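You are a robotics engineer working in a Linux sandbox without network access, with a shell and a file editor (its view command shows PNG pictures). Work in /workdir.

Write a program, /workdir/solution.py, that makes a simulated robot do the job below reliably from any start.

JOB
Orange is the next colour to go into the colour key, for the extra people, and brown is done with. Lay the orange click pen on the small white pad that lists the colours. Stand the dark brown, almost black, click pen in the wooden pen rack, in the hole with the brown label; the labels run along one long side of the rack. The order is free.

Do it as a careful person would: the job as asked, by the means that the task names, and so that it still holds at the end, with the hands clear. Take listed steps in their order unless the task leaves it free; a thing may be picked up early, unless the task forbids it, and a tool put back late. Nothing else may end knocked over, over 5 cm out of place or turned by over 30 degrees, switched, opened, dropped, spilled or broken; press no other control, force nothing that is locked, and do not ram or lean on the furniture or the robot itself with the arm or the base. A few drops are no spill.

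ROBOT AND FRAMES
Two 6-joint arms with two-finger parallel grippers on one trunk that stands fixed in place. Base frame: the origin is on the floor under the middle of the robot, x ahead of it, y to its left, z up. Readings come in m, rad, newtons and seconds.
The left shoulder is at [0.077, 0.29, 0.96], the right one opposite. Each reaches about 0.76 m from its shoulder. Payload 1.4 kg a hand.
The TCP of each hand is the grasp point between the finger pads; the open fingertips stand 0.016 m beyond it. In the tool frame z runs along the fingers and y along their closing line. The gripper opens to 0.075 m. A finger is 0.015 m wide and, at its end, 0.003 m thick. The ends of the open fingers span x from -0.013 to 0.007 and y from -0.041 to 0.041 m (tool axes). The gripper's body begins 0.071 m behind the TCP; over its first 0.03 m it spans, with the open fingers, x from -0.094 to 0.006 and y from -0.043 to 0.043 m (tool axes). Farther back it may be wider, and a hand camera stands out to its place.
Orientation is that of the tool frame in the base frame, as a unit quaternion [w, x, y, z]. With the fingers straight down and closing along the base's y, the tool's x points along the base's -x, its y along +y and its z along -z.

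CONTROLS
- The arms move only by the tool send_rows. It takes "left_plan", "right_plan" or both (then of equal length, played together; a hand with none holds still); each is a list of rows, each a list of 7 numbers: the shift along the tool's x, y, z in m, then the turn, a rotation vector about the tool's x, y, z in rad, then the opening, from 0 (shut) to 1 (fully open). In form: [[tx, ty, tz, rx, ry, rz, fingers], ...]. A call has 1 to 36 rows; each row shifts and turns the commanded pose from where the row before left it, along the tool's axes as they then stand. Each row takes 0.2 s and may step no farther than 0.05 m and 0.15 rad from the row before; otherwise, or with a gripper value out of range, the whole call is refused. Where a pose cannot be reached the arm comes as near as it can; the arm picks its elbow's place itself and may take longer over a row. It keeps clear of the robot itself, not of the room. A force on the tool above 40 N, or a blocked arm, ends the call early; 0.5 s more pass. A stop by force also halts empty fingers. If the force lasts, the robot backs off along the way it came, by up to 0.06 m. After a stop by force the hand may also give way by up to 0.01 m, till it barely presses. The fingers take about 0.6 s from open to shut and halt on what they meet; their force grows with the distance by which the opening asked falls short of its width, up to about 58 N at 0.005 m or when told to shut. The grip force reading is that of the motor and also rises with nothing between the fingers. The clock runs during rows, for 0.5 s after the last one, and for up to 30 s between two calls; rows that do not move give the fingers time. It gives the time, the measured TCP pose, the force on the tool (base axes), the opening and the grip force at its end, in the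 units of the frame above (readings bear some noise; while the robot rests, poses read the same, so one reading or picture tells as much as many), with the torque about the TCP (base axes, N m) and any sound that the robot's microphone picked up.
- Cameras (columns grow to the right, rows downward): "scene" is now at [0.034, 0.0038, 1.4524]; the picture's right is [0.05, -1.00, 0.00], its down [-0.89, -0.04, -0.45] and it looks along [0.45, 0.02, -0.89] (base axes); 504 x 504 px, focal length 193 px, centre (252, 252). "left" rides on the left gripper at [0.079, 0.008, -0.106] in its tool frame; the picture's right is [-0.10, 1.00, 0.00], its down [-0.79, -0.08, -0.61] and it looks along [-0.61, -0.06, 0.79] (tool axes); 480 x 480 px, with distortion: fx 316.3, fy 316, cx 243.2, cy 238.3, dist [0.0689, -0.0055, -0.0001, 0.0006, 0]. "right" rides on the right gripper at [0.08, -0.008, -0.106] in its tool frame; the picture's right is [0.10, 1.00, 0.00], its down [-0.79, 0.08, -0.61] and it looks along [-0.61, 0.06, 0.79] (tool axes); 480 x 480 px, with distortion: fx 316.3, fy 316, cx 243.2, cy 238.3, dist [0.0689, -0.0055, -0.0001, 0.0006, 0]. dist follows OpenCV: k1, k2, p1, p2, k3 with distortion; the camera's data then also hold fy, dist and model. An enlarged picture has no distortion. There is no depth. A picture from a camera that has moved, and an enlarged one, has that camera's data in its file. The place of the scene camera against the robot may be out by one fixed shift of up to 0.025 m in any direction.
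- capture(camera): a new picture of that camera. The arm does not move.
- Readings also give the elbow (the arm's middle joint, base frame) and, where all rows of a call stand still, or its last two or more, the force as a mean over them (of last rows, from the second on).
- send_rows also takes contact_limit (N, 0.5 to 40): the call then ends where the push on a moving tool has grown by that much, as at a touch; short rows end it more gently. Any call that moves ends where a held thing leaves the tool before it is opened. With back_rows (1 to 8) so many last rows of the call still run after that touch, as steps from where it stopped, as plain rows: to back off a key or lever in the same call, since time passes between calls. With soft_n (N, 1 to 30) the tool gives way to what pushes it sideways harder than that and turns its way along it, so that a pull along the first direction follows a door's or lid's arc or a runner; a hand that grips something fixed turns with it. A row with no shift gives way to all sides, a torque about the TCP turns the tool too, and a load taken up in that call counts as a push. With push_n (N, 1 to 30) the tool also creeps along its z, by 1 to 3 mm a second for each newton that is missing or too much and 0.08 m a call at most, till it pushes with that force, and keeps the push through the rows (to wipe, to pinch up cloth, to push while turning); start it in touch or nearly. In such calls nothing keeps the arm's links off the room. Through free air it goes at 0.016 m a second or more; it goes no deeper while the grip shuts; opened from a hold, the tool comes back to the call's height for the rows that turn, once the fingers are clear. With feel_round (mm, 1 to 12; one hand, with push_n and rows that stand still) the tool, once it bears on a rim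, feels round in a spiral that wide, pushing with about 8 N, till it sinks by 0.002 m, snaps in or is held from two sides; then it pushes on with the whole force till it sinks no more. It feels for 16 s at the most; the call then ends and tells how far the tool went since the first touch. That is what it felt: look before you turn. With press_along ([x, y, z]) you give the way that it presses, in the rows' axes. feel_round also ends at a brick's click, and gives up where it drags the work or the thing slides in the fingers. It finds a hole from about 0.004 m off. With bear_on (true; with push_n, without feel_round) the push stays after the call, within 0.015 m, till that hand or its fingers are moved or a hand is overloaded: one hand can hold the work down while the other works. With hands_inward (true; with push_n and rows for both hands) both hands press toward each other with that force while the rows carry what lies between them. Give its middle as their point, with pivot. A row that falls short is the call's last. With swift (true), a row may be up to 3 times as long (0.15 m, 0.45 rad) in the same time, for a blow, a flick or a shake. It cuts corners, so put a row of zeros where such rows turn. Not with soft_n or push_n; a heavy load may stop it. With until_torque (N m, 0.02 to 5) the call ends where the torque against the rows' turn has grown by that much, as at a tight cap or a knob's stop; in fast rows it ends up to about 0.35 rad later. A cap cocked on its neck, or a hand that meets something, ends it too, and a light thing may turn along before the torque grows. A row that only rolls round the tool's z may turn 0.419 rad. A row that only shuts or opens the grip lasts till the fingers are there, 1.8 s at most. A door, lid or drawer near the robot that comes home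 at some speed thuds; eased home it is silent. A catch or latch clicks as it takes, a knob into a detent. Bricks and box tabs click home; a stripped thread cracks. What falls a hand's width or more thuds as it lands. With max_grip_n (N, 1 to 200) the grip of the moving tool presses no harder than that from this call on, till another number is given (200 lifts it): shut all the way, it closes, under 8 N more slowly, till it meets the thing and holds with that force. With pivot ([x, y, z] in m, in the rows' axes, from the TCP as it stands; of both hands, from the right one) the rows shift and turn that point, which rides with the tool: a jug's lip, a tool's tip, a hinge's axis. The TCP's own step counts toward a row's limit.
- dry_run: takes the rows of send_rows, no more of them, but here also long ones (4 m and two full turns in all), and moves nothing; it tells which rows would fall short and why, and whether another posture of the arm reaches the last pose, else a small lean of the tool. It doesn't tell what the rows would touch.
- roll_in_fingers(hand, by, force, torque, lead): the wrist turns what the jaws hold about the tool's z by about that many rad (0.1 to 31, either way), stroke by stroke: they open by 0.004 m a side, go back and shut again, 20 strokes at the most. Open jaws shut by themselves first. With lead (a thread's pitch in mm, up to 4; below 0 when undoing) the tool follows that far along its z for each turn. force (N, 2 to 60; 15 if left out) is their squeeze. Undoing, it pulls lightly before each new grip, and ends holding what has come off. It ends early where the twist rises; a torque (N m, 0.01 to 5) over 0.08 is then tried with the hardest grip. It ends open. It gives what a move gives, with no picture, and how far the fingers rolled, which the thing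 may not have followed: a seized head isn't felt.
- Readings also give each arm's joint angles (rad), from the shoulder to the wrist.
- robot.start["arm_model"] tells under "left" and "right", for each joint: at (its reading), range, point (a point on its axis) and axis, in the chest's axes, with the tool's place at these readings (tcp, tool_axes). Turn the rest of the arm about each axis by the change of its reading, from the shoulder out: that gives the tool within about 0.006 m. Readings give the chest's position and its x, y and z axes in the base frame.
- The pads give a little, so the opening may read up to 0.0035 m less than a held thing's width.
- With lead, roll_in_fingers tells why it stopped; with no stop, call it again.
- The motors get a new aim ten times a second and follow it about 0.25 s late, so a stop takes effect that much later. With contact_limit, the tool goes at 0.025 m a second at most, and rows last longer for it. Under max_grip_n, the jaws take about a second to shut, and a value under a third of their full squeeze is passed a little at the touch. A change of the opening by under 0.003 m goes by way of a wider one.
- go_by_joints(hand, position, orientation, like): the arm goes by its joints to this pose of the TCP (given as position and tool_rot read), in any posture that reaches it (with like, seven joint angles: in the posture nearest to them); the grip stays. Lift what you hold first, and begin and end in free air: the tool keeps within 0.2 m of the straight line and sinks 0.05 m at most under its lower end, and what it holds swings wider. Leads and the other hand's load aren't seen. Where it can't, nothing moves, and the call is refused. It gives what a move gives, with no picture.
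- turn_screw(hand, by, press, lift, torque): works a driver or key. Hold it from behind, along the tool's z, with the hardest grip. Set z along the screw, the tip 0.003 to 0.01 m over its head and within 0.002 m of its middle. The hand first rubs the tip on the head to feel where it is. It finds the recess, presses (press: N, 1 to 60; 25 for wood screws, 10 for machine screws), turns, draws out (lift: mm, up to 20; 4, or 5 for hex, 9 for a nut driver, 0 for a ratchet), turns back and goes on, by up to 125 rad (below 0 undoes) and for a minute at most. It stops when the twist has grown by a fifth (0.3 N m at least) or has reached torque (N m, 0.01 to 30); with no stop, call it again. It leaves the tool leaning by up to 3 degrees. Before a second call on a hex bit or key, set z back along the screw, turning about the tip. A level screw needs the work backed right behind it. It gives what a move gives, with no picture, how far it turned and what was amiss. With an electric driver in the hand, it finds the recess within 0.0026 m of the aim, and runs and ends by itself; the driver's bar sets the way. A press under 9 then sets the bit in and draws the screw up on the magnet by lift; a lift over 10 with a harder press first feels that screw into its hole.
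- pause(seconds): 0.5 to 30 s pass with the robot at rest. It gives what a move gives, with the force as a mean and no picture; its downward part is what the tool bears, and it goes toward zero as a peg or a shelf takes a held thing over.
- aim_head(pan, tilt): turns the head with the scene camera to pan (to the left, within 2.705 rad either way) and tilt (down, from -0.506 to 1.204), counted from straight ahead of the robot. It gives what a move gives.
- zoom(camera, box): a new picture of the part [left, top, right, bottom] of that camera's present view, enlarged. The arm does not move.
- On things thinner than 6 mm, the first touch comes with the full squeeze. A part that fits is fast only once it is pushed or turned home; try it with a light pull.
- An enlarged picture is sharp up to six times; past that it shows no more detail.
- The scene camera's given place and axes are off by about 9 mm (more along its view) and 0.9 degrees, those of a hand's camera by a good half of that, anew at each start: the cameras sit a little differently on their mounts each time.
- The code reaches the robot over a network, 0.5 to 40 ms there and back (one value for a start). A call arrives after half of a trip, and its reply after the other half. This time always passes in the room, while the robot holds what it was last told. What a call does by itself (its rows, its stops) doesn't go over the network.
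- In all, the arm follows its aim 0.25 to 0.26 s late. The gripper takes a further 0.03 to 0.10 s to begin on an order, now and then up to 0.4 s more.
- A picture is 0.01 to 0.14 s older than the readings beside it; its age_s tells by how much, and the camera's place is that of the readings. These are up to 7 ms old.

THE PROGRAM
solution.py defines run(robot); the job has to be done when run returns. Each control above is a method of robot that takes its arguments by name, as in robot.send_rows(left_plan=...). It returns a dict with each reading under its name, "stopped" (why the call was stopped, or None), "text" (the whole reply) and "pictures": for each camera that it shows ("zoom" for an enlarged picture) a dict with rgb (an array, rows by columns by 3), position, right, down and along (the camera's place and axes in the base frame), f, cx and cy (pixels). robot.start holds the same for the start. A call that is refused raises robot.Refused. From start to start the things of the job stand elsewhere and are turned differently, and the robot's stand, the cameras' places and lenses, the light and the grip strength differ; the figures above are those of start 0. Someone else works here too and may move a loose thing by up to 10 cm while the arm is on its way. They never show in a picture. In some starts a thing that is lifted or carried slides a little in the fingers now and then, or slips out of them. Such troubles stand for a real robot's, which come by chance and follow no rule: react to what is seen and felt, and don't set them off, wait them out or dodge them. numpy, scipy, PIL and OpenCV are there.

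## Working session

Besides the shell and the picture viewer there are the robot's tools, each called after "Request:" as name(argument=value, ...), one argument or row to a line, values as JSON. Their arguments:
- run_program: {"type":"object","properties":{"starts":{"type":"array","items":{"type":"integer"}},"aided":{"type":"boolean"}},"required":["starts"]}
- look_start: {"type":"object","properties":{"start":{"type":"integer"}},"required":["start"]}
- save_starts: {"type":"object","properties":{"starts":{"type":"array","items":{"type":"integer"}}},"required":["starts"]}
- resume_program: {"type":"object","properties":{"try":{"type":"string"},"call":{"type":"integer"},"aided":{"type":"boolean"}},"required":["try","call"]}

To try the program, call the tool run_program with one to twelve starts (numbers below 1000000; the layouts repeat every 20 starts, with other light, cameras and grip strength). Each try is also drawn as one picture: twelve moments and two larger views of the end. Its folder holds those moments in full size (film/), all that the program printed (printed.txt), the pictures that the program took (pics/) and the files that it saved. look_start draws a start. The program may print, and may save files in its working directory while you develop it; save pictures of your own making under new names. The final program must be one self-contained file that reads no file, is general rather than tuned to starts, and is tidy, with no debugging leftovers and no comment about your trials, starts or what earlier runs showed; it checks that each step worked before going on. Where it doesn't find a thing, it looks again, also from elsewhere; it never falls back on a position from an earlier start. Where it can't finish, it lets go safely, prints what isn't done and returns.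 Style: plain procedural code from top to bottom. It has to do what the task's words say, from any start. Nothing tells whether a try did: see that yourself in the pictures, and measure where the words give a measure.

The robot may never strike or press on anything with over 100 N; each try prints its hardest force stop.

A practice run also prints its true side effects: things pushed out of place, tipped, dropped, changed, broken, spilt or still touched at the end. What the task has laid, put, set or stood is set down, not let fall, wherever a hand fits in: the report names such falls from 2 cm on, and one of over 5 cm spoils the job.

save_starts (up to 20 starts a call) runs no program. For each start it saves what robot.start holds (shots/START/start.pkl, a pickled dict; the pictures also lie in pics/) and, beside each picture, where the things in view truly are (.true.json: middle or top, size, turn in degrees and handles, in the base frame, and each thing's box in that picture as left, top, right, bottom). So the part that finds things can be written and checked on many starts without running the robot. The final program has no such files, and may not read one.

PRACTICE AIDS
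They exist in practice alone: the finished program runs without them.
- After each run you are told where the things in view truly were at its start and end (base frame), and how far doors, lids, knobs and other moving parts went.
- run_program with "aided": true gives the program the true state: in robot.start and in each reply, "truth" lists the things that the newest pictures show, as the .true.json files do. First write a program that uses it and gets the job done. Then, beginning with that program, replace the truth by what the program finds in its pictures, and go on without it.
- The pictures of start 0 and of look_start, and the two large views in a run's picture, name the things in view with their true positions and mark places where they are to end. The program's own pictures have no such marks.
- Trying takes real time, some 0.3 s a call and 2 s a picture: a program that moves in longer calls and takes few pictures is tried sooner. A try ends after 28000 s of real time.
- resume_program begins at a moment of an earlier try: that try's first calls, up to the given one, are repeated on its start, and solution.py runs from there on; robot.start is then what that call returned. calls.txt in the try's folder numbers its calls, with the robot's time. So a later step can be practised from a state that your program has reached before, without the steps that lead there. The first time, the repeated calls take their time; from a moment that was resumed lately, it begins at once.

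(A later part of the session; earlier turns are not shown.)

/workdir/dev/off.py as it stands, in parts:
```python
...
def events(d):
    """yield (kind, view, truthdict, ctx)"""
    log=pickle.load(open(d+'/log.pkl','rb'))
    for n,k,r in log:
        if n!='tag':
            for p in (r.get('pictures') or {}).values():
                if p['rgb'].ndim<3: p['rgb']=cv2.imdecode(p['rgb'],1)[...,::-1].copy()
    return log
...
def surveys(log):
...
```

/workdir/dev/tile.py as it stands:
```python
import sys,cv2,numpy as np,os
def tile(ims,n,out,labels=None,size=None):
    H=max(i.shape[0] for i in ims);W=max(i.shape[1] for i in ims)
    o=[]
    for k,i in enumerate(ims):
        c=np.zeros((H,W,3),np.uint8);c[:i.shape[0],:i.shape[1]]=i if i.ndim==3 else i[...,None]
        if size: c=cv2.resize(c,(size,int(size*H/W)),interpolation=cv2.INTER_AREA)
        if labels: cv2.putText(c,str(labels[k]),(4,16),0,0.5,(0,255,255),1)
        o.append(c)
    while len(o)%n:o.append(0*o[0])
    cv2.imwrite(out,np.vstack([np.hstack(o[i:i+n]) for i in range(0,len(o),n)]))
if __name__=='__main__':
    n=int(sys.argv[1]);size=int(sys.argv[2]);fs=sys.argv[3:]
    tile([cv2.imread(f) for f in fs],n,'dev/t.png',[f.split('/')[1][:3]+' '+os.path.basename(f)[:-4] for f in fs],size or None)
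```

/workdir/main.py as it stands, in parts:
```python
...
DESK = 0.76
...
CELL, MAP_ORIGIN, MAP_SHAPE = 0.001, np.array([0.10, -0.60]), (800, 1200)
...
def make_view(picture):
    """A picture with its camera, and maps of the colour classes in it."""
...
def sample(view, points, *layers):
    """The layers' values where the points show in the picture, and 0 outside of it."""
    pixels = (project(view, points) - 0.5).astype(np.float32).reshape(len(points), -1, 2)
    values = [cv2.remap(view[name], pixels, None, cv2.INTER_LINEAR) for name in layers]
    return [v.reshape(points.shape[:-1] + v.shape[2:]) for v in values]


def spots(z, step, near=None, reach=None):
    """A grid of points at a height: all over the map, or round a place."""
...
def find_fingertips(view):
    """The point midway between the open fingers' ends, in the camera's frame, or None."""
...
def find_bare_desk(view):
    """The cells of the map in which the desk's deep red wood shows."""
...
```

Request:
run_program(
  starts=[0,2,4,5],
  aided=true,
)

```text
start 0: the program ran to its end; ended at 1155 s after 559 calls; force stops 0; side effects: none; picture: runs/012_start0/film.png
truly, at the start (base frame, m): orange click pen middle [0.498, -0.135, 0.765], turned 164.0 degrees; color key pad middle [0.655, -0.121, 0.763], turned 59.0 degrees; brown click pen middle [0.418, -0.001, 0.765], turned -179.0 degrees; brown rack hole top [0.412, 0.21, 0.77], turned -45.0 degrees; pen rack middle [0.403, 0.219, 0.789], turned -45.0 degrees; orange pen clip middle [0.541, -0.148, 0.772], turned to -0.0 degrees (shut 0.0, open 9.0); brown pen clip middle [0.462, 0.0, 0.772], turned to -0.0 degrees (shut 0.0, open 9.0); brown pen button middle [0.482, 0.0, 0.765], slid to -0.0 (shut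 0.0, open 0.008); lime green pen button middle [0.574, 0.121, 0.765], slid to -0.0 (shut 0.0, open 0.008); blue pen button middle [0.587, 0.134, 0.765], slid to 0.0035 (shut 0.0, open 0.008); blue pen clip middle [0.595, 0.119, 0.769], turned to -0.0 degrees (shut 0.0, open 9.0); lime green pen clip middle [0.594, 0.116, 0.765], turned to -0.0 degrees (shut 0.0, open 9.0); coaster middle [0.438, 0.382, 0.763], turned -45.0 degrees; lime green click pen middle [0.627, 0.085, 0.765], turned -34.0 degrees; blue click pen middle [0.635, 0.097, 0.765], turned -37.0 degrees; notepad middle [0.347, 0.495, 0.763], turned -48.0 degrees
truly, at the end (base frame, m): orange click pen middle [0.498, -0.135, 0.765], turned 164.0 degrees; color key pad middle [0.655, -0.121, 0.763], turned 59.0 degrees; brown click pen middle [0.418, -0.001, 0.765], turned -179.0 degrees; brown rack hole top [0.412, 0.21, 0.77], turned -45.0 degrees; yellow pencil middle [0.264, 0.568, 0.763], turned 48.0 degrees; notepad middle [0.347, 0.495, 0.763], turned -48.0 degrees; eraser middle [0.191, 0.587, 0.766], turned 35.0 degrees; coaster middle [0.438, 0.382, 0.763], turned -45.0 degrees; pen rack middle [0.403, 0.219, 0.789], turned -45.0 degrees; teal click pen middle [0.564, 0.314, 0.765], turned 49.0 degrees; purple click pen middle [0.578, 0.311, 0.765], turned 48.0 degrees; red click pen middle [0.578, 0.29, 0.765], turned 52.0 degrees
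truly, parts that move: orange pen clip turns from 0 (shut) to 9 (open) degrees: -0 at the start, -0 to -0 on the way, -0 at the end; brown pen clip turns from 0 (shut) to 9 (open) degrees: -0 at the start, -0 to -0 on the way, -0 at the end; brown pen button slides from 0 (shut) to 8 (open) mm: -0 at the start, -0 to -0 on the way, -0 at the end; lime green pen button slides from 0 (shut) to 8 (open) mm: -0 at the start, -0 to -0 on the way, -0 at the end; blue pen button slides from 0 (shut) to 8 (open) mm: 3.5 at the start, 3.5 to 3.5 on the way, 3.5 at the end; blue pen clip turns from 0 (shut) to 9 (open) degrees: -0 at the start, -0 to -0 on the way, -0 at the end; lime green pen clip turns from 0 (shut) to 9 (open) degrees: -0 at the start, -0 to -0 on the way, -0 at the end; teal pen clip turns from 0 (shut) to 9 (open) degrees: -0 at the start, -0 to -0 on the way, -0 at the end
Looking again, as the right fingers do not show clearly.
Looking again, as the right fingers do not show clearly.
Looking again, as the right fingers do not show clearly.
Looking again, as the right fingers do not show clearly.
Looking again, as the right fingers do not show clearly.
Looking again, as the right fingers do not show clearly.
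Looking again, as the right fingers do not show clearly.
Looking again, as the right fingers do not show clearly.
Looking again, as the right fingers do not show clearly.
Looking again, as the right fingers do not show clearly.
Looking again, as the right fingers do not show clearly.
Looking again, as the right fingers do not show clearly.
Looking again, as the right fingers do not show clearly.
Looking again, as the right fingers do not show clearly.
Looking again, as the right fingers do not show clearly.
Looking again, as the right fingers do not show clearly.
Looking again, as the right fingers do not show clearly.
Looking again, as the right fingers do not show clearly.
Looking again, as the right fingers do not show clearly.
Looking again, as the right fingers do not show clearly.
Looking again, as the right fingers do not show clearly.
Looking again, as the right fingers do not show clearly.
Looking again, as the right fingers do not show clearly.
Looking again, as the right fingers do not show clearly.
Not done: the orange pen is not in its place.
Not done: the brown pen is not in its place.

start 2: the program ran to its end; ended at 380 s after 127 calls; force stops 0; side effects: none; picture: runs/012_start2/film.png
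truly, at the start (base frame, m): orange click pen middle [0.413, -0.107, 0.765], turned -155.0 degrees; color key pad middle [0.605, -0.232, 0.763], turned -6.0 degrees; brown click pen middle [0.332, -0.028, 0.765], turned -81.0 degrees; brown rack hole top [0.342, 0.139, 0.77], turned -45.0 degrees; pen rack middle [0.332, 0.148, 0.789], turned -45.0 degrees; brown pen clip middle [0.326, 0.016, 0.772], turned to -0.0 degrees (shut 0.0, open 9.0); brown pen button middle [0.323, 0.035, 0.765], slid to -0.0 (shut 0.0, open 0.008); red pen button middle [0.468, 0.169, 0.765], slid to -0.0 (shut 0.0, open 0.008); teal pen button middle [0.451, 0.195, 0.765], slid to -0.0 (shut 0.0, open 0.008); teal pen clip middle [0.459, 0.214, 0.769], turned to -0.0 degrees (shut 0.0, open 9.0); lime green pen button middle [0.503, 0.05, 0.765], slid to -0.0 (shut 0.0, open 0.008); green pen button middle [0.497, 0.164, 0.765], slid to 0.0035 (shut 0.0, open 0.008); blue pen button middle [0.516, 0.063, 0.765], slid to 0.0035 (shut 0.0, open 0.008); orange pen clip middle [0.454, -0.088, 0.772], turned to -0.0 degrees (shut 0.0, open 9.0); blue pen clip middle [0.525, 0.049, 0.769], turned to -0.0 degrees (shut 0.0, open 9.0); green pen clip middle [0.512, 0.172, 0.769], turned to -0.0 degrees (shut 0.0, open 9.0)
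truly, at the end (base frame, m): orange click pen middle [0.603, -0.229, 0.772], turned -111.0 degrees; color key pad middle [0.603, -0.231, 0.763], turned -6.0 degrees; brown click pen middle [0.345, 0.141, 0.837], turned -145.0 degrees; brown rack hole top [0.342, 0.139, 0.77], turned -45.0 degrees; notepad middle [0.276, 0.424, 0.763], turned -48.0 degrees; yellow pencil middle [0.194, 0.498, 0.763], turned 48.0 degrees; coaster middle [0.368, 0.311, 0.763], turned -45.0 degrees; brown pen button middle [0.351, 0.145, 0.9], slid to -0.0 (shut 0.0, open 0.008); pen rack middle [0.332, 0.148, 0.789], turned -45.0 degrees; teal pen clip middle [0.459, 0.214, 0.769], turned to -0.0 degrees (shut 0.0, open 9.0); teal click pen middle [0.494, 0.243, 0.765], turned 49.0 degrees; teal pen button middle [0.451, 0.195, 0.765], slid to -0.0 (shut 0.0, open 0.008); purple click pen middle [0.508, 0.241, 0.765], turned 48.0 degrees; purple pen button middle [0.465, 0.193, 0.765], slid to -0.0 (shut 0.0, open 0.008); purple pen clip middle [0.482, 0.203, 0.769], turned to -0.0 degrees (shut 0.0, open 9.0); red pen clip middle [0.477, 0.186, 0.771], turned to -0.0 degrees (shut 0.0, open 9.0)
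truly, parts that move: brown pen clip turns from 0 (shut) to 9 (open) degrees: -0 at the start, -0 to -0 on the way, -0 at the end; brown pen button slides from 0 (shut) to 8 (open) mm: -0 at the start, -0 to -0 on the way, -0 at the end; red pen button slides from 0 (shut) to 8 (open) mm: -0 at the start, -0 to -0 on the way, -0 at the end; teal pen button slides from 0 (shut) to 8 (open) mm: -0 at the start, -0 to -0 on the way, -0 at the end; teal pen clip turns from 0 (shut) to 9 (open) degrees: -0 at the start, -0 to -0 on the way, -0 at the end; lime green pen button slides from 0 (shut) to 8 (open) mm: -0 at the start, -0 to -0 on the way, -0 at the end; green pen button slides from 0 (shut) to 8 (open) mm: 3.5 at the start, 3.5 to 3.5 on the way, 3.5 at the end; blue pen button slides from 0 (shut) to 8 (open) mm: 3.5 at the start, 3.5 to 3.5 on the way, 3.5 at the end
Going on from the right arm's reading, as go_by_joints was refused (it found no way there; nothing moved).
Looking again, as the right arm stopped: out of reach.

start 4: the program ran to its end; ended at 321 s after 106 calls; force stops 0; side effects: none; picture: runs/012_start4/film.png
truly, at the start (base frame, m): orange click pen middle [0.413, -0.086, 0.765], turned -77.0 degrees; color key pad middle [0.576, -0.203, 0.763], turned -167.0 degrees; brown click pen middle [0.296, -0.037, 0.765], turned 60.0 degrees; brown rack hole top [0.342, 0.139, 0.77], turned -45.0 degrees; pen rack middle [0.332, 0.148, 0.789], turned -45.0 degrees; brown pen clip middle [0.274, -0.076, 0.772], turned to -0.0 degrees (shut 0.0, open 9.0); orange pen clip middle [0.402, -0.043, 0.772], turned to -0.0 degrees (shut 0.0, open 9.0); orange pen button middle [0.398, -0.024, 0.765], slid to -0.0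 (shut 0.0, open 0.008); red pen button middle [0.468, 0.169, 0.765], slid to -0.0 (shut 0.0, open 0.008); purple pen button middle [0.465, 0.193, 0.765], slid to -0.0 (shut 0.0, open 0.008); red pen clip middle [0.477, 0.186, 0.771], turned to -0.0 degrees (shut 0.0, open 9.0); green pen button middle [0.497, 0.164, 0.765], slid to 0.0035 (shut 0.0, open 0.008); lime green pen button middle [0.503, 0.05, 0.765], slid to -0.0 (shut 0.0, open 0.008); blue pen button middle [0.516, 0.063, 0.765], slid to 0.0035 (shut 0.0, open 0.008); green pen clip middle [0.512, 0.172, 0.769], turned to -0.0 degrees (shut 0.0, open 9.0); blue pen clip middle [0.525, 0.049, 0.769], turned to -0.0 degrees (shut 0.0, open 9.0)
truly, at the end (base frame, m): orange click pen middle [0.589, -0.203, 0.772], turned -76.0 degrees; color key pad middle [0.576, -0.203, 0.763], turned -167.0 degrees; brown click pen middle [0.345, 0.141, 0.837], turned -131.0 degrees; brown rack hole top [0.342, 0.139, 0.77], turned -45.0 degrees; notepad middle [0.276, 0.424, 0.763], turned -48.0 degrees; yellow pencil middle [0.194, 0.498, 0.763], turned 48.0 degrees; coaster middle [0.368, 0.311, 0.763], turned -45.0 degrees; pen rack middle [0.332, 0.148, 0.789], turned -45.0 degrees; teal pen clip middle [0.459, 0.214, 0.769], turned to -0.0 degrees (shut 0.0, open 9.0); teal click pen middle [0.494, 0.243, 0.765], turned 49.0 degrees; teal pen button middle [0.451, 0.195, 0.765], slid to -0.0 (shut 0.0, open 0.008); purple click pen middle [0.508, 0.241, 0.765], turned 48.0 degrees; purple pen button middle [0.465, 0.193, 0.765], slid to -0.0 (shut 0.0, open 0.008); purple pen clip middle [0.482, 0.203, 0.769], turned to -0.0 degrees (shut 0.0, open 9.0); red pen clip middle [0.477, 0.186, 0.771], turned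 to -0.0 degrees (shut 0.0, open 9.0); red click pen middle [0.507, 0.219, 0.765], turned 52.0 degrees
truly, parts that move: brown pen clip turns from 0 (shut) to 9 (open) degrees: -0 at the start, -0 to -0 on the way, -0 at the end; orange pen clip turns from 0 (shut) to 9 (open) degrees: -0 at the start, -0 to -0 on the way, -0 at the end; orange pen button slides from 0 (shut) to 8 (open) mm: -0 at the start, -0 to -0 on the way, -0 at the end; red pen button slides from 0 (shut) to 8 (open) mm: -0 at the start, -0 to -0 on the way, -0 at the end; purple pen button slides from 0 (shut) to 8 (open) mm: -0 at the start, -0 to -0 on the way, -0 at the end; red pen clip turns from 0 (shut) to 9 (open) degrees: -0 at the start, -0 to -0 on the way, -0 at the end; green pen button slides from 0 (shut) to 8 (open) mm: 3.5 at the start, 3.5 to 3.5 on the way, 3.5 at the end; lime green pen button slides from 0 (shut) to 8 (open) mm: -0 at the start, -0 to -0 on the way, -0 at the end

start 5: the program ran to its end; ended at 311 s after 103 calls; force stops 0; side effects: none; picture: runs/012_start5/film.png
truly, at the start (base frame, m): orange click pen middle [0.447, 0.04, 0.765], turned 85.0 degrees; color key pad middle [0.541, -0.118, 0.763], turned -133.0 degrees; brown click pen middle [0.285, 0.085, 0.765], turned 174.0 degrees; brown rack hole top [0.342, 0.21, 0.77], turned -45.0 degrees; pen rack middle [0.332, 0.219, 0.789], turned -45.0 degrees; brown pen clip middle [0.33, 0.08, 0.772], turned to -0.0 degrees (shut 0.0, open 9.0); orange pen button middle [0.442, -0.024, 0.765], slid to -0.0 (shut 0.0, open 0.008); orange pen clip middle [0.444, -0.005, 0.772], turned to -0.0 degrees (shut 0.0, open 9.0); brown pen button middle [0.349, 0.078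, 0.765], slid to -0.0 (shut 0.0, open 0.008); red pen button middle [0.468, 0.24, 0.765], slid to -0.0 (shut 0.0, open 0.008); lime green pen button middle [0.503, 0.121, 0.765], slid to -0.0 (shut 0.0, open 0.008); green pen button middle [0.497, 0.235, 0.765], slid to 0.0035 (shut 0.0, open 0.008); blue pen button middle [0.516, 0.134, 0.765], slid to 0.0035 (shut 0.0, open 0.008); blue pen clip middle [0.525, 0.119, 0.769], turned to -0.0 degrees (shut 0.0, open 9.0); green pen clip middle [0.512, 0.242, 0.769], turned to -0.0 degrees (shut 0.0, open 9.0); lime green pen clip middle [0.524, 0.116, 0.765], turned to -0.0 degrees (shut 0.0, open 9.0)
truly, at the end (base frame, m): orange click pen middle [0.542, -0.12, 0.772], turned -28.0 degrees; color key pad middle [0.541, -0.118, 0.763], turned -133.0 degrees; brown click pen middle [0.336, 0.21, 0.836], turned 0.0 degrees; brown rack hole top [0.342, 0.21, 0.77], turned -45.0 degrees; notepad middle [0.276, 0.495, 0.763], turned -48.0 degrees; yellow pencil middle [0.194, 0.568, 0.763], turned 48.0 degrees; coaster middle [0.368, 0.382, 0.763], turned -45.0 degrees; pen rack middle [0.332, 0.219, 0.789], turned -45.0 degrees; teal pen clip middle [0.459, 0.285, 0.769], turned to -0.0 degrees (shut 0.0, open 9.0); teal pen button middle [0.451, 0.266, 0.765], slid to -0.0 (shut 0.0, open 0.008); teal click pen middle [0.494, 0.314, 0.765], turned 49.0 degrees; purple pen button middle [0.465, 0.264, 0.765], slid to -0.0 (shut 0.0, open 0.008); purple pen clip middle [0.482, 0.274, 0.769], turned to -0.0 degrees (shut 0.0, open 9.0); purple click pen middle [0.508, 0.311, 0.765], turned 48.0 degrees; red pen clip middle [0.477, 0.257, 0.771], turned to -0.0 degrees (shut 0.0, open 9.0); red click pen middle [0.507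, 0.29, 0.765], turned 52.0 degrees
truly, parts that move: brown pen clip turns from 0 (shut) to 9 (open) degrees: -0 at the start, -0 to -0 on the way, -0 at the end; orange pen button slides from 0 (shut) to 8 (open) mm: -0 at the start, -0 to -0 on the way, -0 at the end; orange pen clip turns from 0 (shut) to 9 (open) degrees: -0 at the start, -0 to -0 on the way, -0 at the end; brown pen button slides from 0 (shut) to 8 (open) mm: -0 at the start, -0 to -0 on the way, -0 at the end; red pen button slides from 0 (shut) to 8 (open) mm: -0 at the start, -0 to -0 on the way, -0 at the end; lime green pen button slides from 0 (shut) to 8 (open) mm: -0 at the start, -0 to -0 on the way, -0 at the end; green pen button slides from 0 (shut) to 8 (open) mm: 3.5 at the start, 3.5 to 3.5 on the way, 3.5 at the end; blue pen button slides from 0 (shut) to 8 (open) mm: 3.5 at the start, 3.5 to 3.5 on the way, 3.5 at the end
```

```bash
cd /workdir; cat runs/012_start2/trace.txt | cut -c1-190; grep -h standing runs/012_start[45]/trace.txt; ls runs/012_start0/pics | head -30 | tr '\n' ' '; python3 dev/tile.py 4 400 $(ls runs/012_start0/pics/*right*.png | head -9 | tail -8)
```

```text
13 find_pad [ 610.  -238.1] 83.8 0.84
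13 find_pen orange [ 417.8 -108.4  765. ] -156.8 0.69
13 find_pen brown [337.2 -26.3 765. ] -82.4 0.71
13 survey rack [338.5 148.5] 134.5 hole [0.3477 0.1393 0.818 ]
17 calibrate_eye right [  1.1  -4.5 129.3]
22 calibrate_eye left [ -5.7  -2.1 141. ]
23 plan_move orange right f+1 lean-20 s55 deep0.0 roll0 
25 look right sure=True shift[ 4.  -8.5 -3. ] twist[-1.5  2.6 -2. ] at[ 409.1 -126.2  856.9]
25 find_pen orange [ 417.8 -107.6  765. ] -155.7 0.77
27 settle miss[-0.3 -0.9 -0.7] [-0.1  0.1 -0.1]
28 look right sure=True shift[ 4.6 -9.8 -4.5] twist[-1.5  2.7 -1.9] at[ 402.2 -117.1  787.8]
28 find_pen orange [ 417.2 -107.8  765. ] -155.8 0.6
29 glide miss[-0.7 -0.6  1. ] F[0.2, 0.3, 6.2]
29 touch_down miss[-0.7 -0.6  0.8] F[0.2, 0.3, 6.2]
30 set_grip 0 w0.0086 f40.0 at[ 400.6 -115.3  776.6]
31 take_pen f+1 lean-20 s54 deep0.6
33 look right sure=True shift[ 2.9 -7.9 -2.2] twist[-0.5  3.4 -1.6] at[ 600.8 -252.   829.8]
33 find_pad [ 610.9 -237.4] 84.0 0.43
35 look right sure=True shift[ 3.3 -9.  -2.5] twist[-0.4  3.3 -1.8] at[ 604.9 -253.2  803.6]
36 glide miss[-1.4  1.2  2.8] F[-0.5, -0.2, 2.9]
37 touch_down miss[-1.2  1.5  3. ] F[3.2, -0.7, 3.9]
38 set_grip 0.022 w0.0215 f0.0 at[ 605.5 -253.3  787.8]
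46 find_pad [ 609.  -237.1] 83.4 0.85
46 find_pen orange [ 608.9 -235.2  772. ] -113.1 0.71
46 find_pen brown [337.2 -26.4 765. ] -82.5 0.71
46 survey rack [338.5 148.6] 134.6 hole [0.3477 0.1393 0.818 ]
46 plan_move brown right f+1 lean-5 s70 deep-0.0 roll0 via [312.2 -51.4 765. ] -40.0
48 look right sure=True shift[  8.  -12.5  -2.7] twist[-3.2  1.5 -2.2] at[342.3 -32.1 860.3]
48 find_pen brown [337.5 -26.3 765. ] -82.3 0.82
50 settle miss[0.1 0.6 0.1] [0.  0.3 0.1]
51 look right sure=True shift[  7.3 -12.4  -3.4] twist[-3.1  1.5 -1.7] at[336.9 -25.2 789.9]
51 find_pen brown [337.7 -26.4 765. ] -82.4 0.75
52 glide miss[-2.4 -2.   0.4] F[-1.8, -1.7, 2.3]
52 touch_down miss[-2.4 -2.  -0.7] F[-1.8, -1.7, 2.3]
53 set_grip 0 w0.0087 f38.0 at[336.4 -26.4 776. ]
54 take_pen f+1 lean-5 s70 deep-0.5
56 look right sure=True shift[  9.4 -13.7  -3.5] twist[-3.3  1.9 -1.6] at[315.1 -51.6 812.7]
58 look right sure=True shift[  9.6 -14.6  -3.3] twist[-3.1  1.9 -1.7] at[314.1 -51.1 793.9]
59 glide miss[-2.  -3.4  0.9] F[-0.3, -0.6, 4.5]
59 touch_down miss[-2.  -3.4  0.3] F[-0.3, -0.6, 4.5]
60 set_grip 0.022 w0.0219 f0.0 at[312.8 -51.1 777. ]
68 find_pad [ 609. -237.] 83.2 0.84
68 find_pen orange [ 608.9 -235.3  772. ] -113.3 0.71
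68 find_pen brown [301.5 -63.2 765. ] -39.6 0.66
68 survey rack [338.5 148.6] 134.6 hole [0.3477 0.1393 0.818 ]
68 plan_move brown right f+1 lean20 s80 deep0.0 roll0 
70 look left sure=True shift[5.4 1.2 2.2] twist[-0.5 -1.   0.6] at[348.2 229.  964.9]
73 look right sure=True shift[ 11.9 -13.4  -3.1] twist[-3.1  0.5 -2. ] at[291.4 -50.4 858.6]
73 find_pen brown [301.1 -63.4 765. ] -39.3 0.74
75 TROUBLE go_by_joints was refused (it found no way there; nothing moved)
75 TROUBLE the right arm stopped: out of reach
84 find_pad [ 609. -237.] 83.2 0.85
84 find_pen orange [ 608.8 -235.2  772. ] -113.1 0.71
84 find_pen brown [301.4 -63.2 765. ] -39.7 0.66
84 survey rack [338.5 148.6] 134.6 hole [0.3477 0.1393 0.818 ]
84 plan_move brown right f+1 lean20 s80 deep0.0 roll0 
86 look left sure=True shift[4.9 0.7 2. ] twist[-0.4 -1.1  0.5] at[342.9 228.1 962.6]
89 look right sure=True shift[ 11.6 -13.2  -3.2] twist[-3.1  0.5 -2. ] at[291.4 -49.4 857.5]
89 find_pen brown [301.2 -63.5 765. ] -39.4 0.75
93 settle miss[ 0.3  1.4 -0. ] [ 0.2 -0.1 -0. ]
94 look right sure=True shift[ 12.  -14.3  -3.3] twist[-2.8  0.5 -1.9] at[290.  -53.4 789.5]
94 find_pen brown [302.1 -64.1 765. ] -40.0 0.77
95 glide miss[1.2 1.8 1.6] F[-0.5, -1.0, 2.6]
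95 touch_down miss[1.2 1.8 1.3] F[-0.5, -1.0, 2.6]
96 set_grip 0 w0.009 f26.9 at[291.1 -52.5 777. ]
97 take_pen f+1 lean20 s81 deep1.3
98 watch_from_side 0.79 [-0.6 -0.7  0. ]
100 watch_from_head 0.80 [347.6 139.4 818. ]
101 watch_from_side 0.73 [-0.7 -0.7  0. ]
101 measure_held_pen tip[-6.2  7.3 29.1] tilt[-1.4 -0.1] err[-0.5 -0.6 -0.9] g[0.79, 0.75] f+1 lean20 s92 deep-0.0 shift[ 8.5 -5.7 -3.2]
104 settle miss[-0.8 -1.7 -1.3] [ 0.  -0.1 -0.1]
105 watch_from_head 0.78 [347.6 139.4 818. ]
106 watch_from_side 0.74 [-0.8 -0.8  0. ]
106 measure_held_pen tip[ 0.6 -2.8  7.4] tilt[0.5 0.5] err[-1.  -1.4  0.4] g[0.74, 0.76] f+1 lean21 s91 deep-0.0 shift[ 9.  -7.6 -3.3]
109 settle miss[ 0.9 -0.4 -0.1] [-0.2  0.2 -0.2]
110 watch_from_head 0.76 [347.6 139.4 818. ]
111 watch_from_side 0.76 [-0.8 -1.   0. ]
111 measure_held_pen tip[ 0.6 -0.4  8.2] tilt[-0.4  0.1] err[-1.  -1.5  0.2] g[0.73, 0.77] f+1 lean21 s91 deep0.0 shift[ 9.2 -7.6 -3.3]
112 glide miss[-0.9 -1.  -2.7] F[-3.7, -3.6, 1.9]
113 watch_from_head 0.65 [347.8 139.6 818. ]
114 watch_from_side 0.74 [-0.7 -0.9  0. ]
114 measure_held_pen tip[  0.7  -2.4 -15.7] tilt[ 0.2 -0.7] err[-0.5 -0.5 -0.8] g[0.7, 0.69] f+1 lean21 s91 deep0.0 shift[10.6 -7.7 -3.2]
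115 glide miss[ 0.4 -1.6  0.5] F[0.2, -0.2, 1.1]
116 set_grip 0.036 w0.0362 f0.2 at[346.1 127.6 866.4]
126 find_pad [ 609. -237.] 83.2 0.85
126 standing_score 0.52
126 find_pen orange [ 609.  -235.3  772. ] -113.3 0.71
126 survey rack [338.5 148.5] 134.6 hole [0.3477 0.1393 0.818 ]
real 701
106 standing_score 0.46
103 standing_score 0.51
000_left.json 000_left.png 000_right.json 000_right.png 000_scene.json 000_scene.png 004_scene.json 004_scene.png 008_zoom.json 008_zoom.png 009_zoom.json 009_zoom.png 010_zoom.json 010_zoom.png 011_zoom.json 011_zoom.png 012_zoom.json 012_zoom.png 013_zoom.json 013_zoom.png 014_zoom.json 014_zoom.png 018_right.json 018_right.png 021_right.json 021_right.png 023_right.json 023_right.png 025_right.json 025_right.png 
```

View /workdir/dev/t.png

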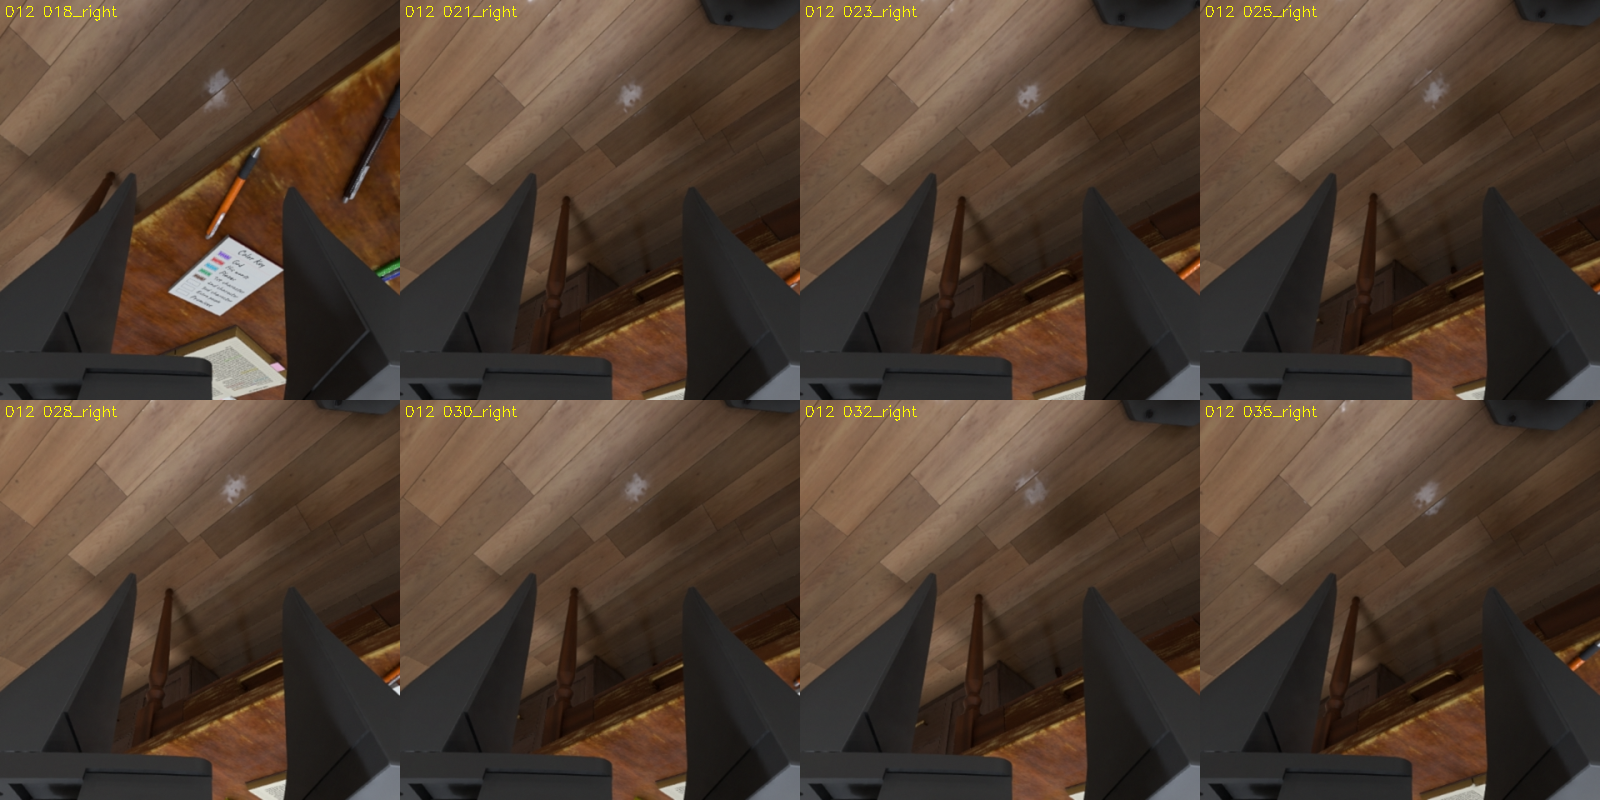

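```bash
cd /workdir; cat > /tmp/v.py <<'EOF'
from off import *
ims=[]
for d in ['runs/012_start0','runs/012_start2']:
    log=events(d)
    i,v,T,k=next(surveys(log))
    cells=spots(DESK,CELL);rgb=sample(v,cells,'rgb')[0];bare=find_bare_desk(v)
    im=np.clip(rgb*1.5,0,255).astype(np.uint8)[::-1,::-1,::-1].copy();ims.append(im)
    ims.append((bare[::-1,::-1]*255).astype(np.uint8))
    r,g,b=np.moveaxis(rgb,-1,0);blue=cv2.blur((b+4)/(r+4),(3,3));wood=sample(v,cells,'wood')[0]>0.5
    print(np.median(blue[wood]),np.percentile(blue[300:350,450:500],[5,50,95]),np.percentile(blue[250:300,100:150],[5,50,95]))
tile(ims,2,'dev/t.png',size=750)
EOF
PYTHONPATH=dev python3 /tmp/v.py
```

```text
Traceback (most recent call last):
  File "/tmp/v.py", line 1, in <module>
    from off import *
  File "/workdir/dev/off.py", line 2, in <module>
    from main import *
  File "/workdir/main.py", line 7, in <module>
    import cv2
ModuleNotFoundError: No module named 'cv2'
```

View /workdir/dev/t.png

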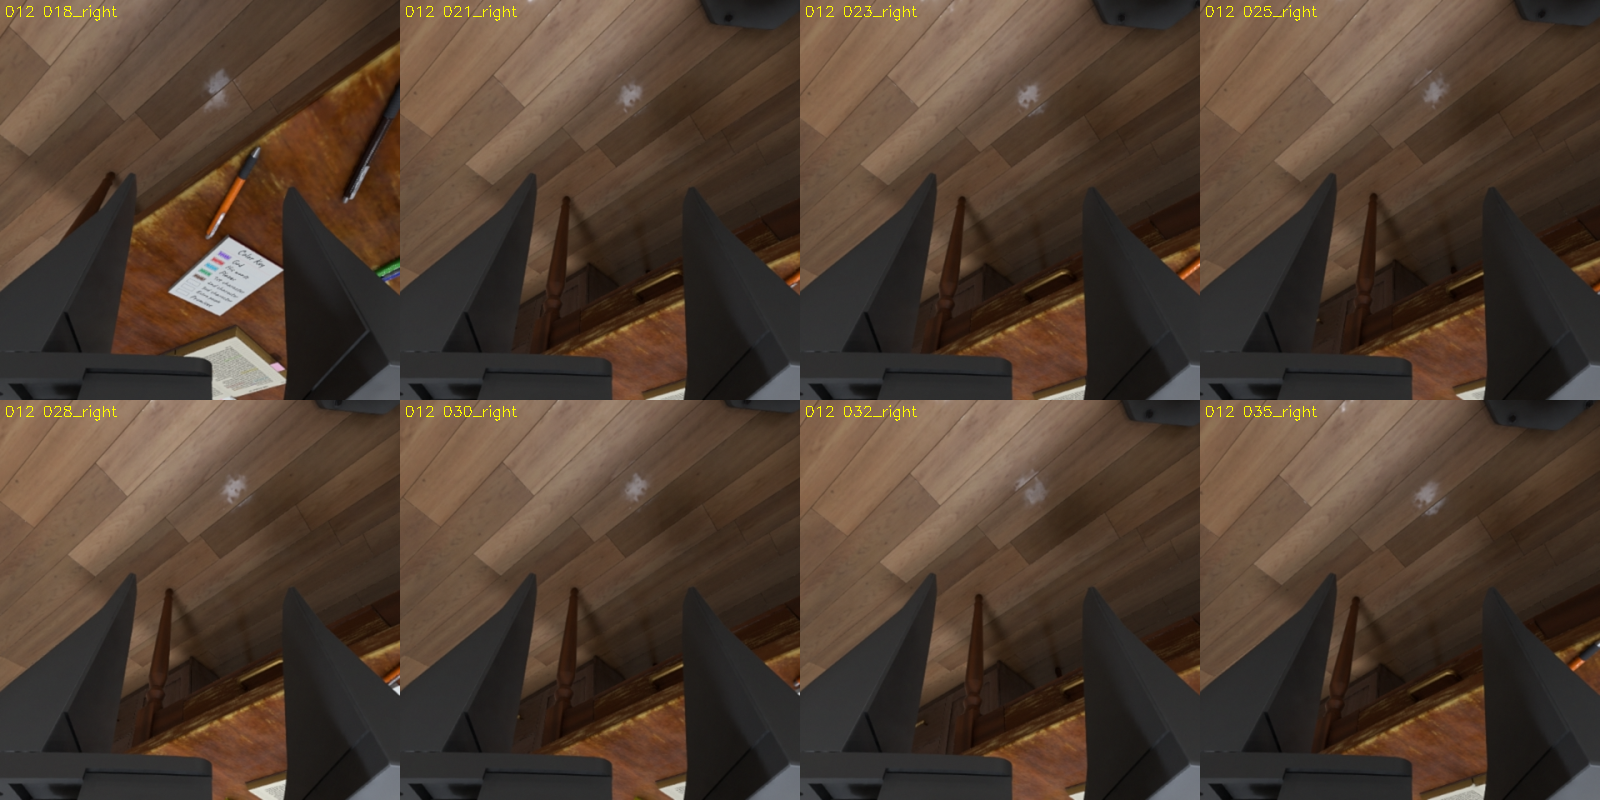

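```bash
cd /workdir; echo $PYTHONPATH; cat > dev/py <<'EOF'
#!/bin/sh
cd /workdir; PYTHONPATH=/workdir:/workdir/dev:$PYTHONPATH exec python3 "$@"
EOF
chmod +x dev/py; dev/py /tmp/v.py
```

```text
0.3028981 [0.4159 0.5949 0.6282] [0.5745 0.593  0.6122]
0.3101808 [0.147  0.337  0.4345] [0.6025 0.6331 0.6504]
```

View /workdir/dev/t.png

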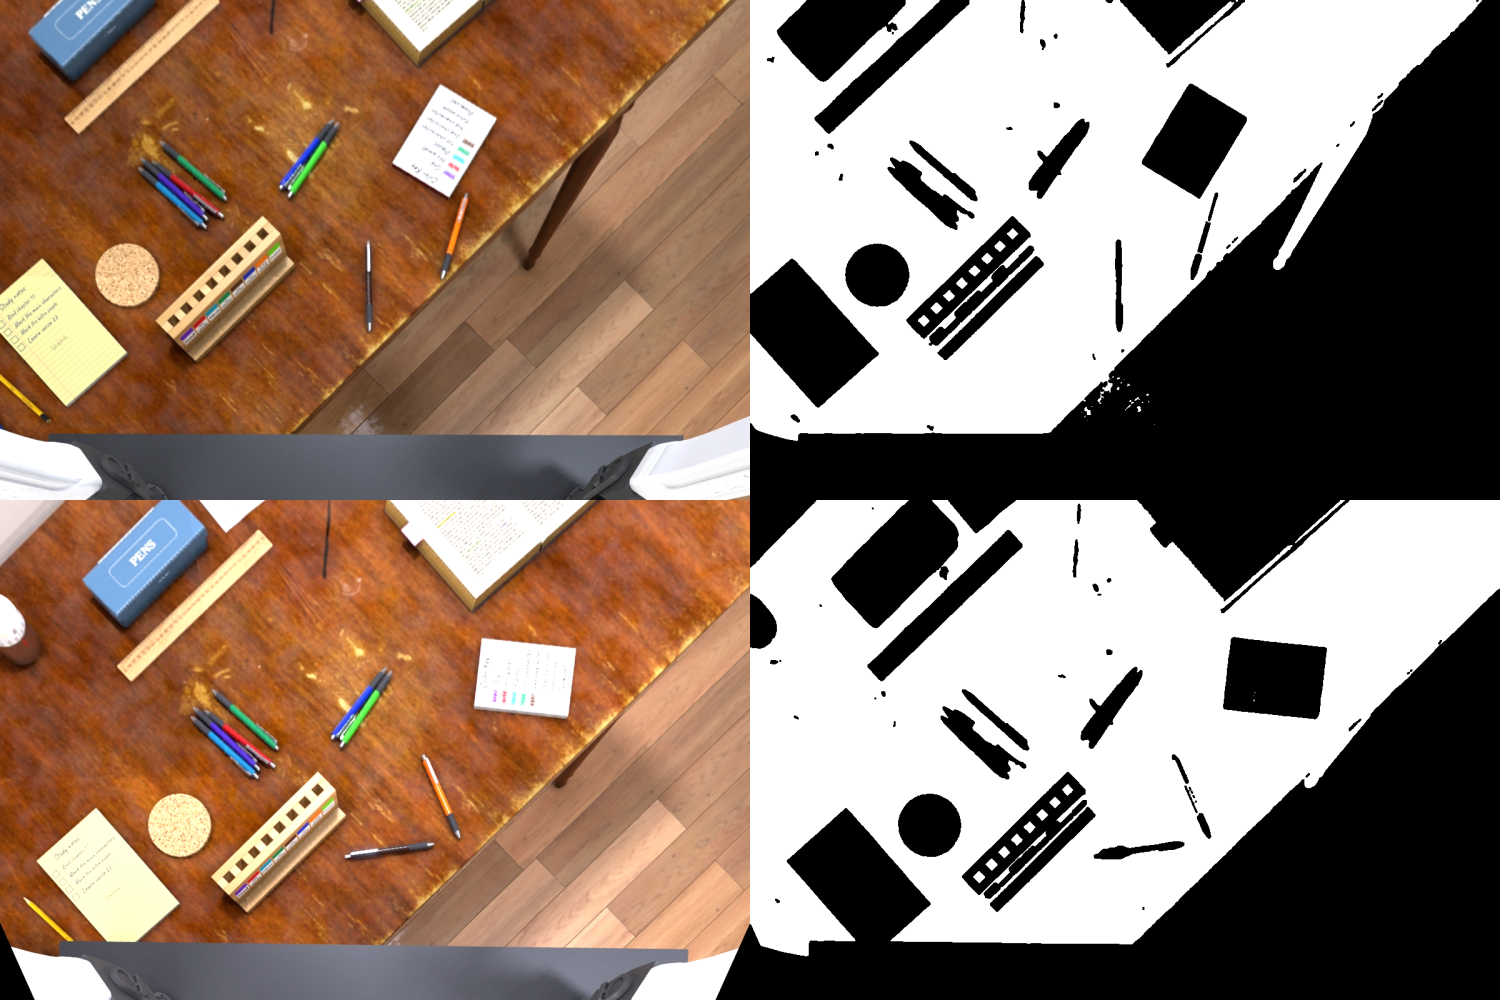

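```bash
cd /workdir; cat > /tmp/v.py <<'EOF'
from off import *
log=events('runs/012_start0');ims=[]
for n,k,r in log:
    if n=='capture' and k['camera']=='right':
        w,x,y,z=r['right_tool_rot'];R=Rotation.from_quat([x,y,z,w]).as_matrix()
        view=dict(make_view(r['pictures']['right']),tool=R)
        big = cv2.resize(view["rgb"], None, fx=3, fy=3, interpolation=cv2.INTER_CUBIC)
        body = np.s_[-150:, 450:-450]
        own = np.median(big[body], (0, 1))
        big *= own.mean() / own
        grey = (np.ptp(big, axis=-1) < 8 + 0.2 * big.max(-1)) & (big.mean(-1) < 2.2 * own.mean() + 15)
        print(own,find_fingertips(view),r['right_position'])
        ims.append((grey*255).astype(np.uint8))
        if len(ims)==4: break
tile(ims,4,'dev/t.png',size=350)
EOF
dev/py /tmp/v.py
```

```text
Traceback (most recent call last):
  File "/tmp/v.py", line 5, in <module>
    w,x,y,z=r['right_tool_rot'];R=Rotation.from_quat([x,y,z,w]).as_matrix()
            ~^^^^^^^^^^^^^^^^^^
KeyError: 'right_tool_rot'
```

View /workdir/dev/t.png

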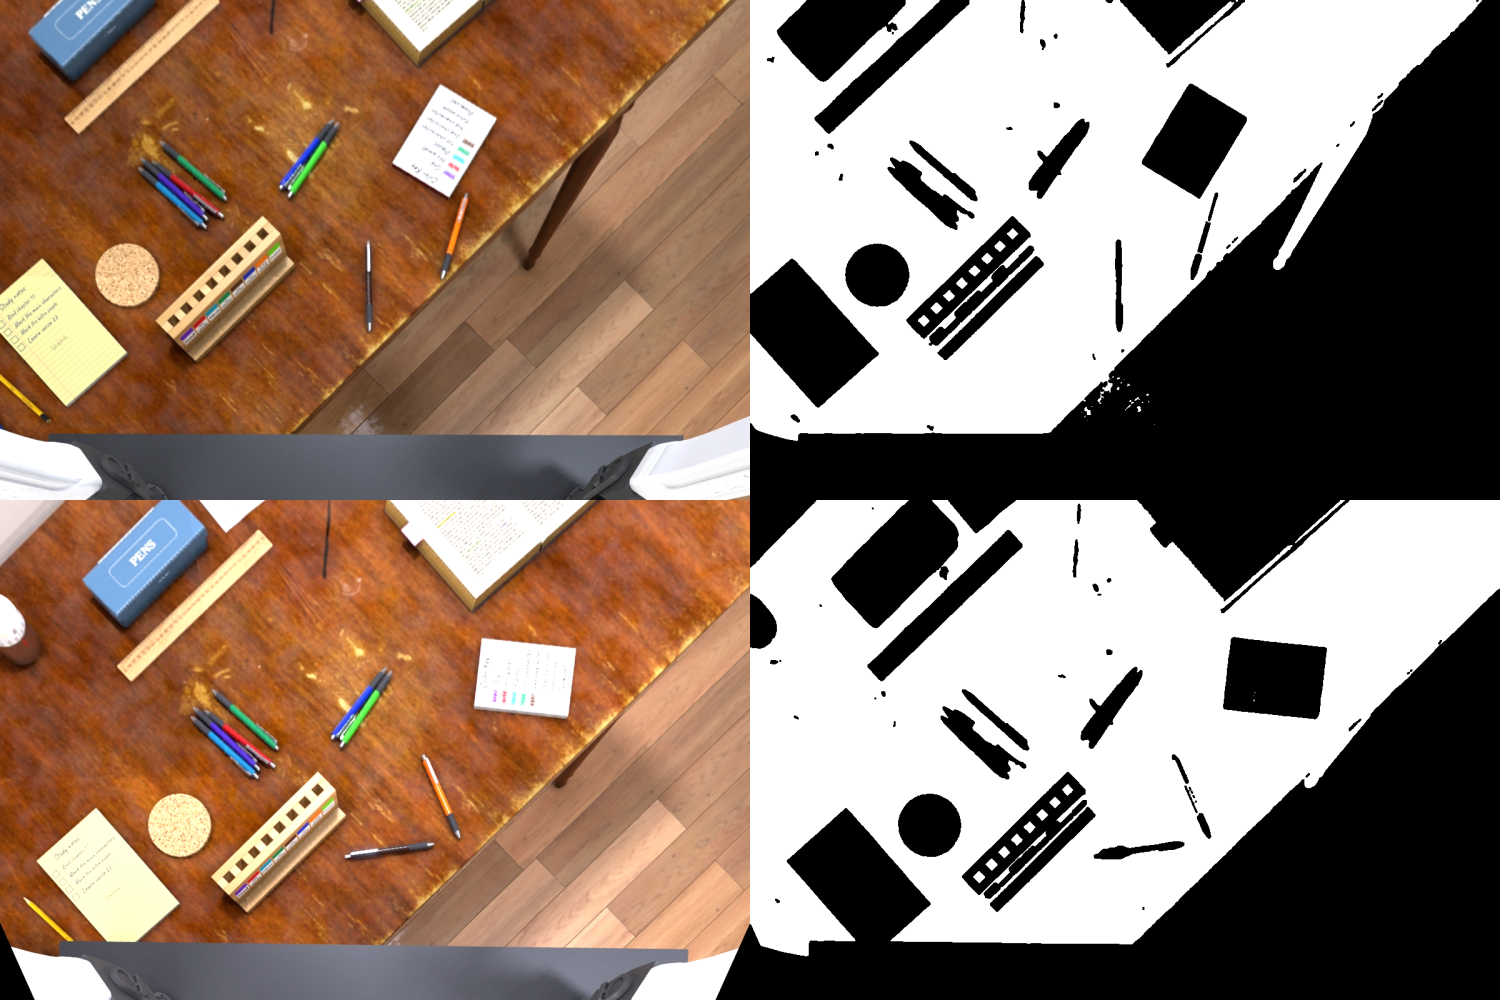

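```bash
cd /workdir; sed -i "s/    if n=='capture' and/    if n!='tag' and 'right_tool_rot' in r: rd=r\n    if n=='capture' and/; s/r\['right_tool_rot'\]/rd['right_tool_rot']/; s/r\['right_position'\]/rd['right_position']/" /tmp/v.py; dev/py /tmp/v.py
```

```text
[48.5776 48.8638 48.6222] None [0.3968, -0.1706, 0.9328]
[47.1582 46.971  45.9231] None [0.2805, -0.4709, 0.9287]
[46.2715 46.1802 45.1974] None [0.2804, -0.4429, 0.9289]
[45.0128 44.9093 43.9595] None [0.279, -0.5, 0.9299]
```

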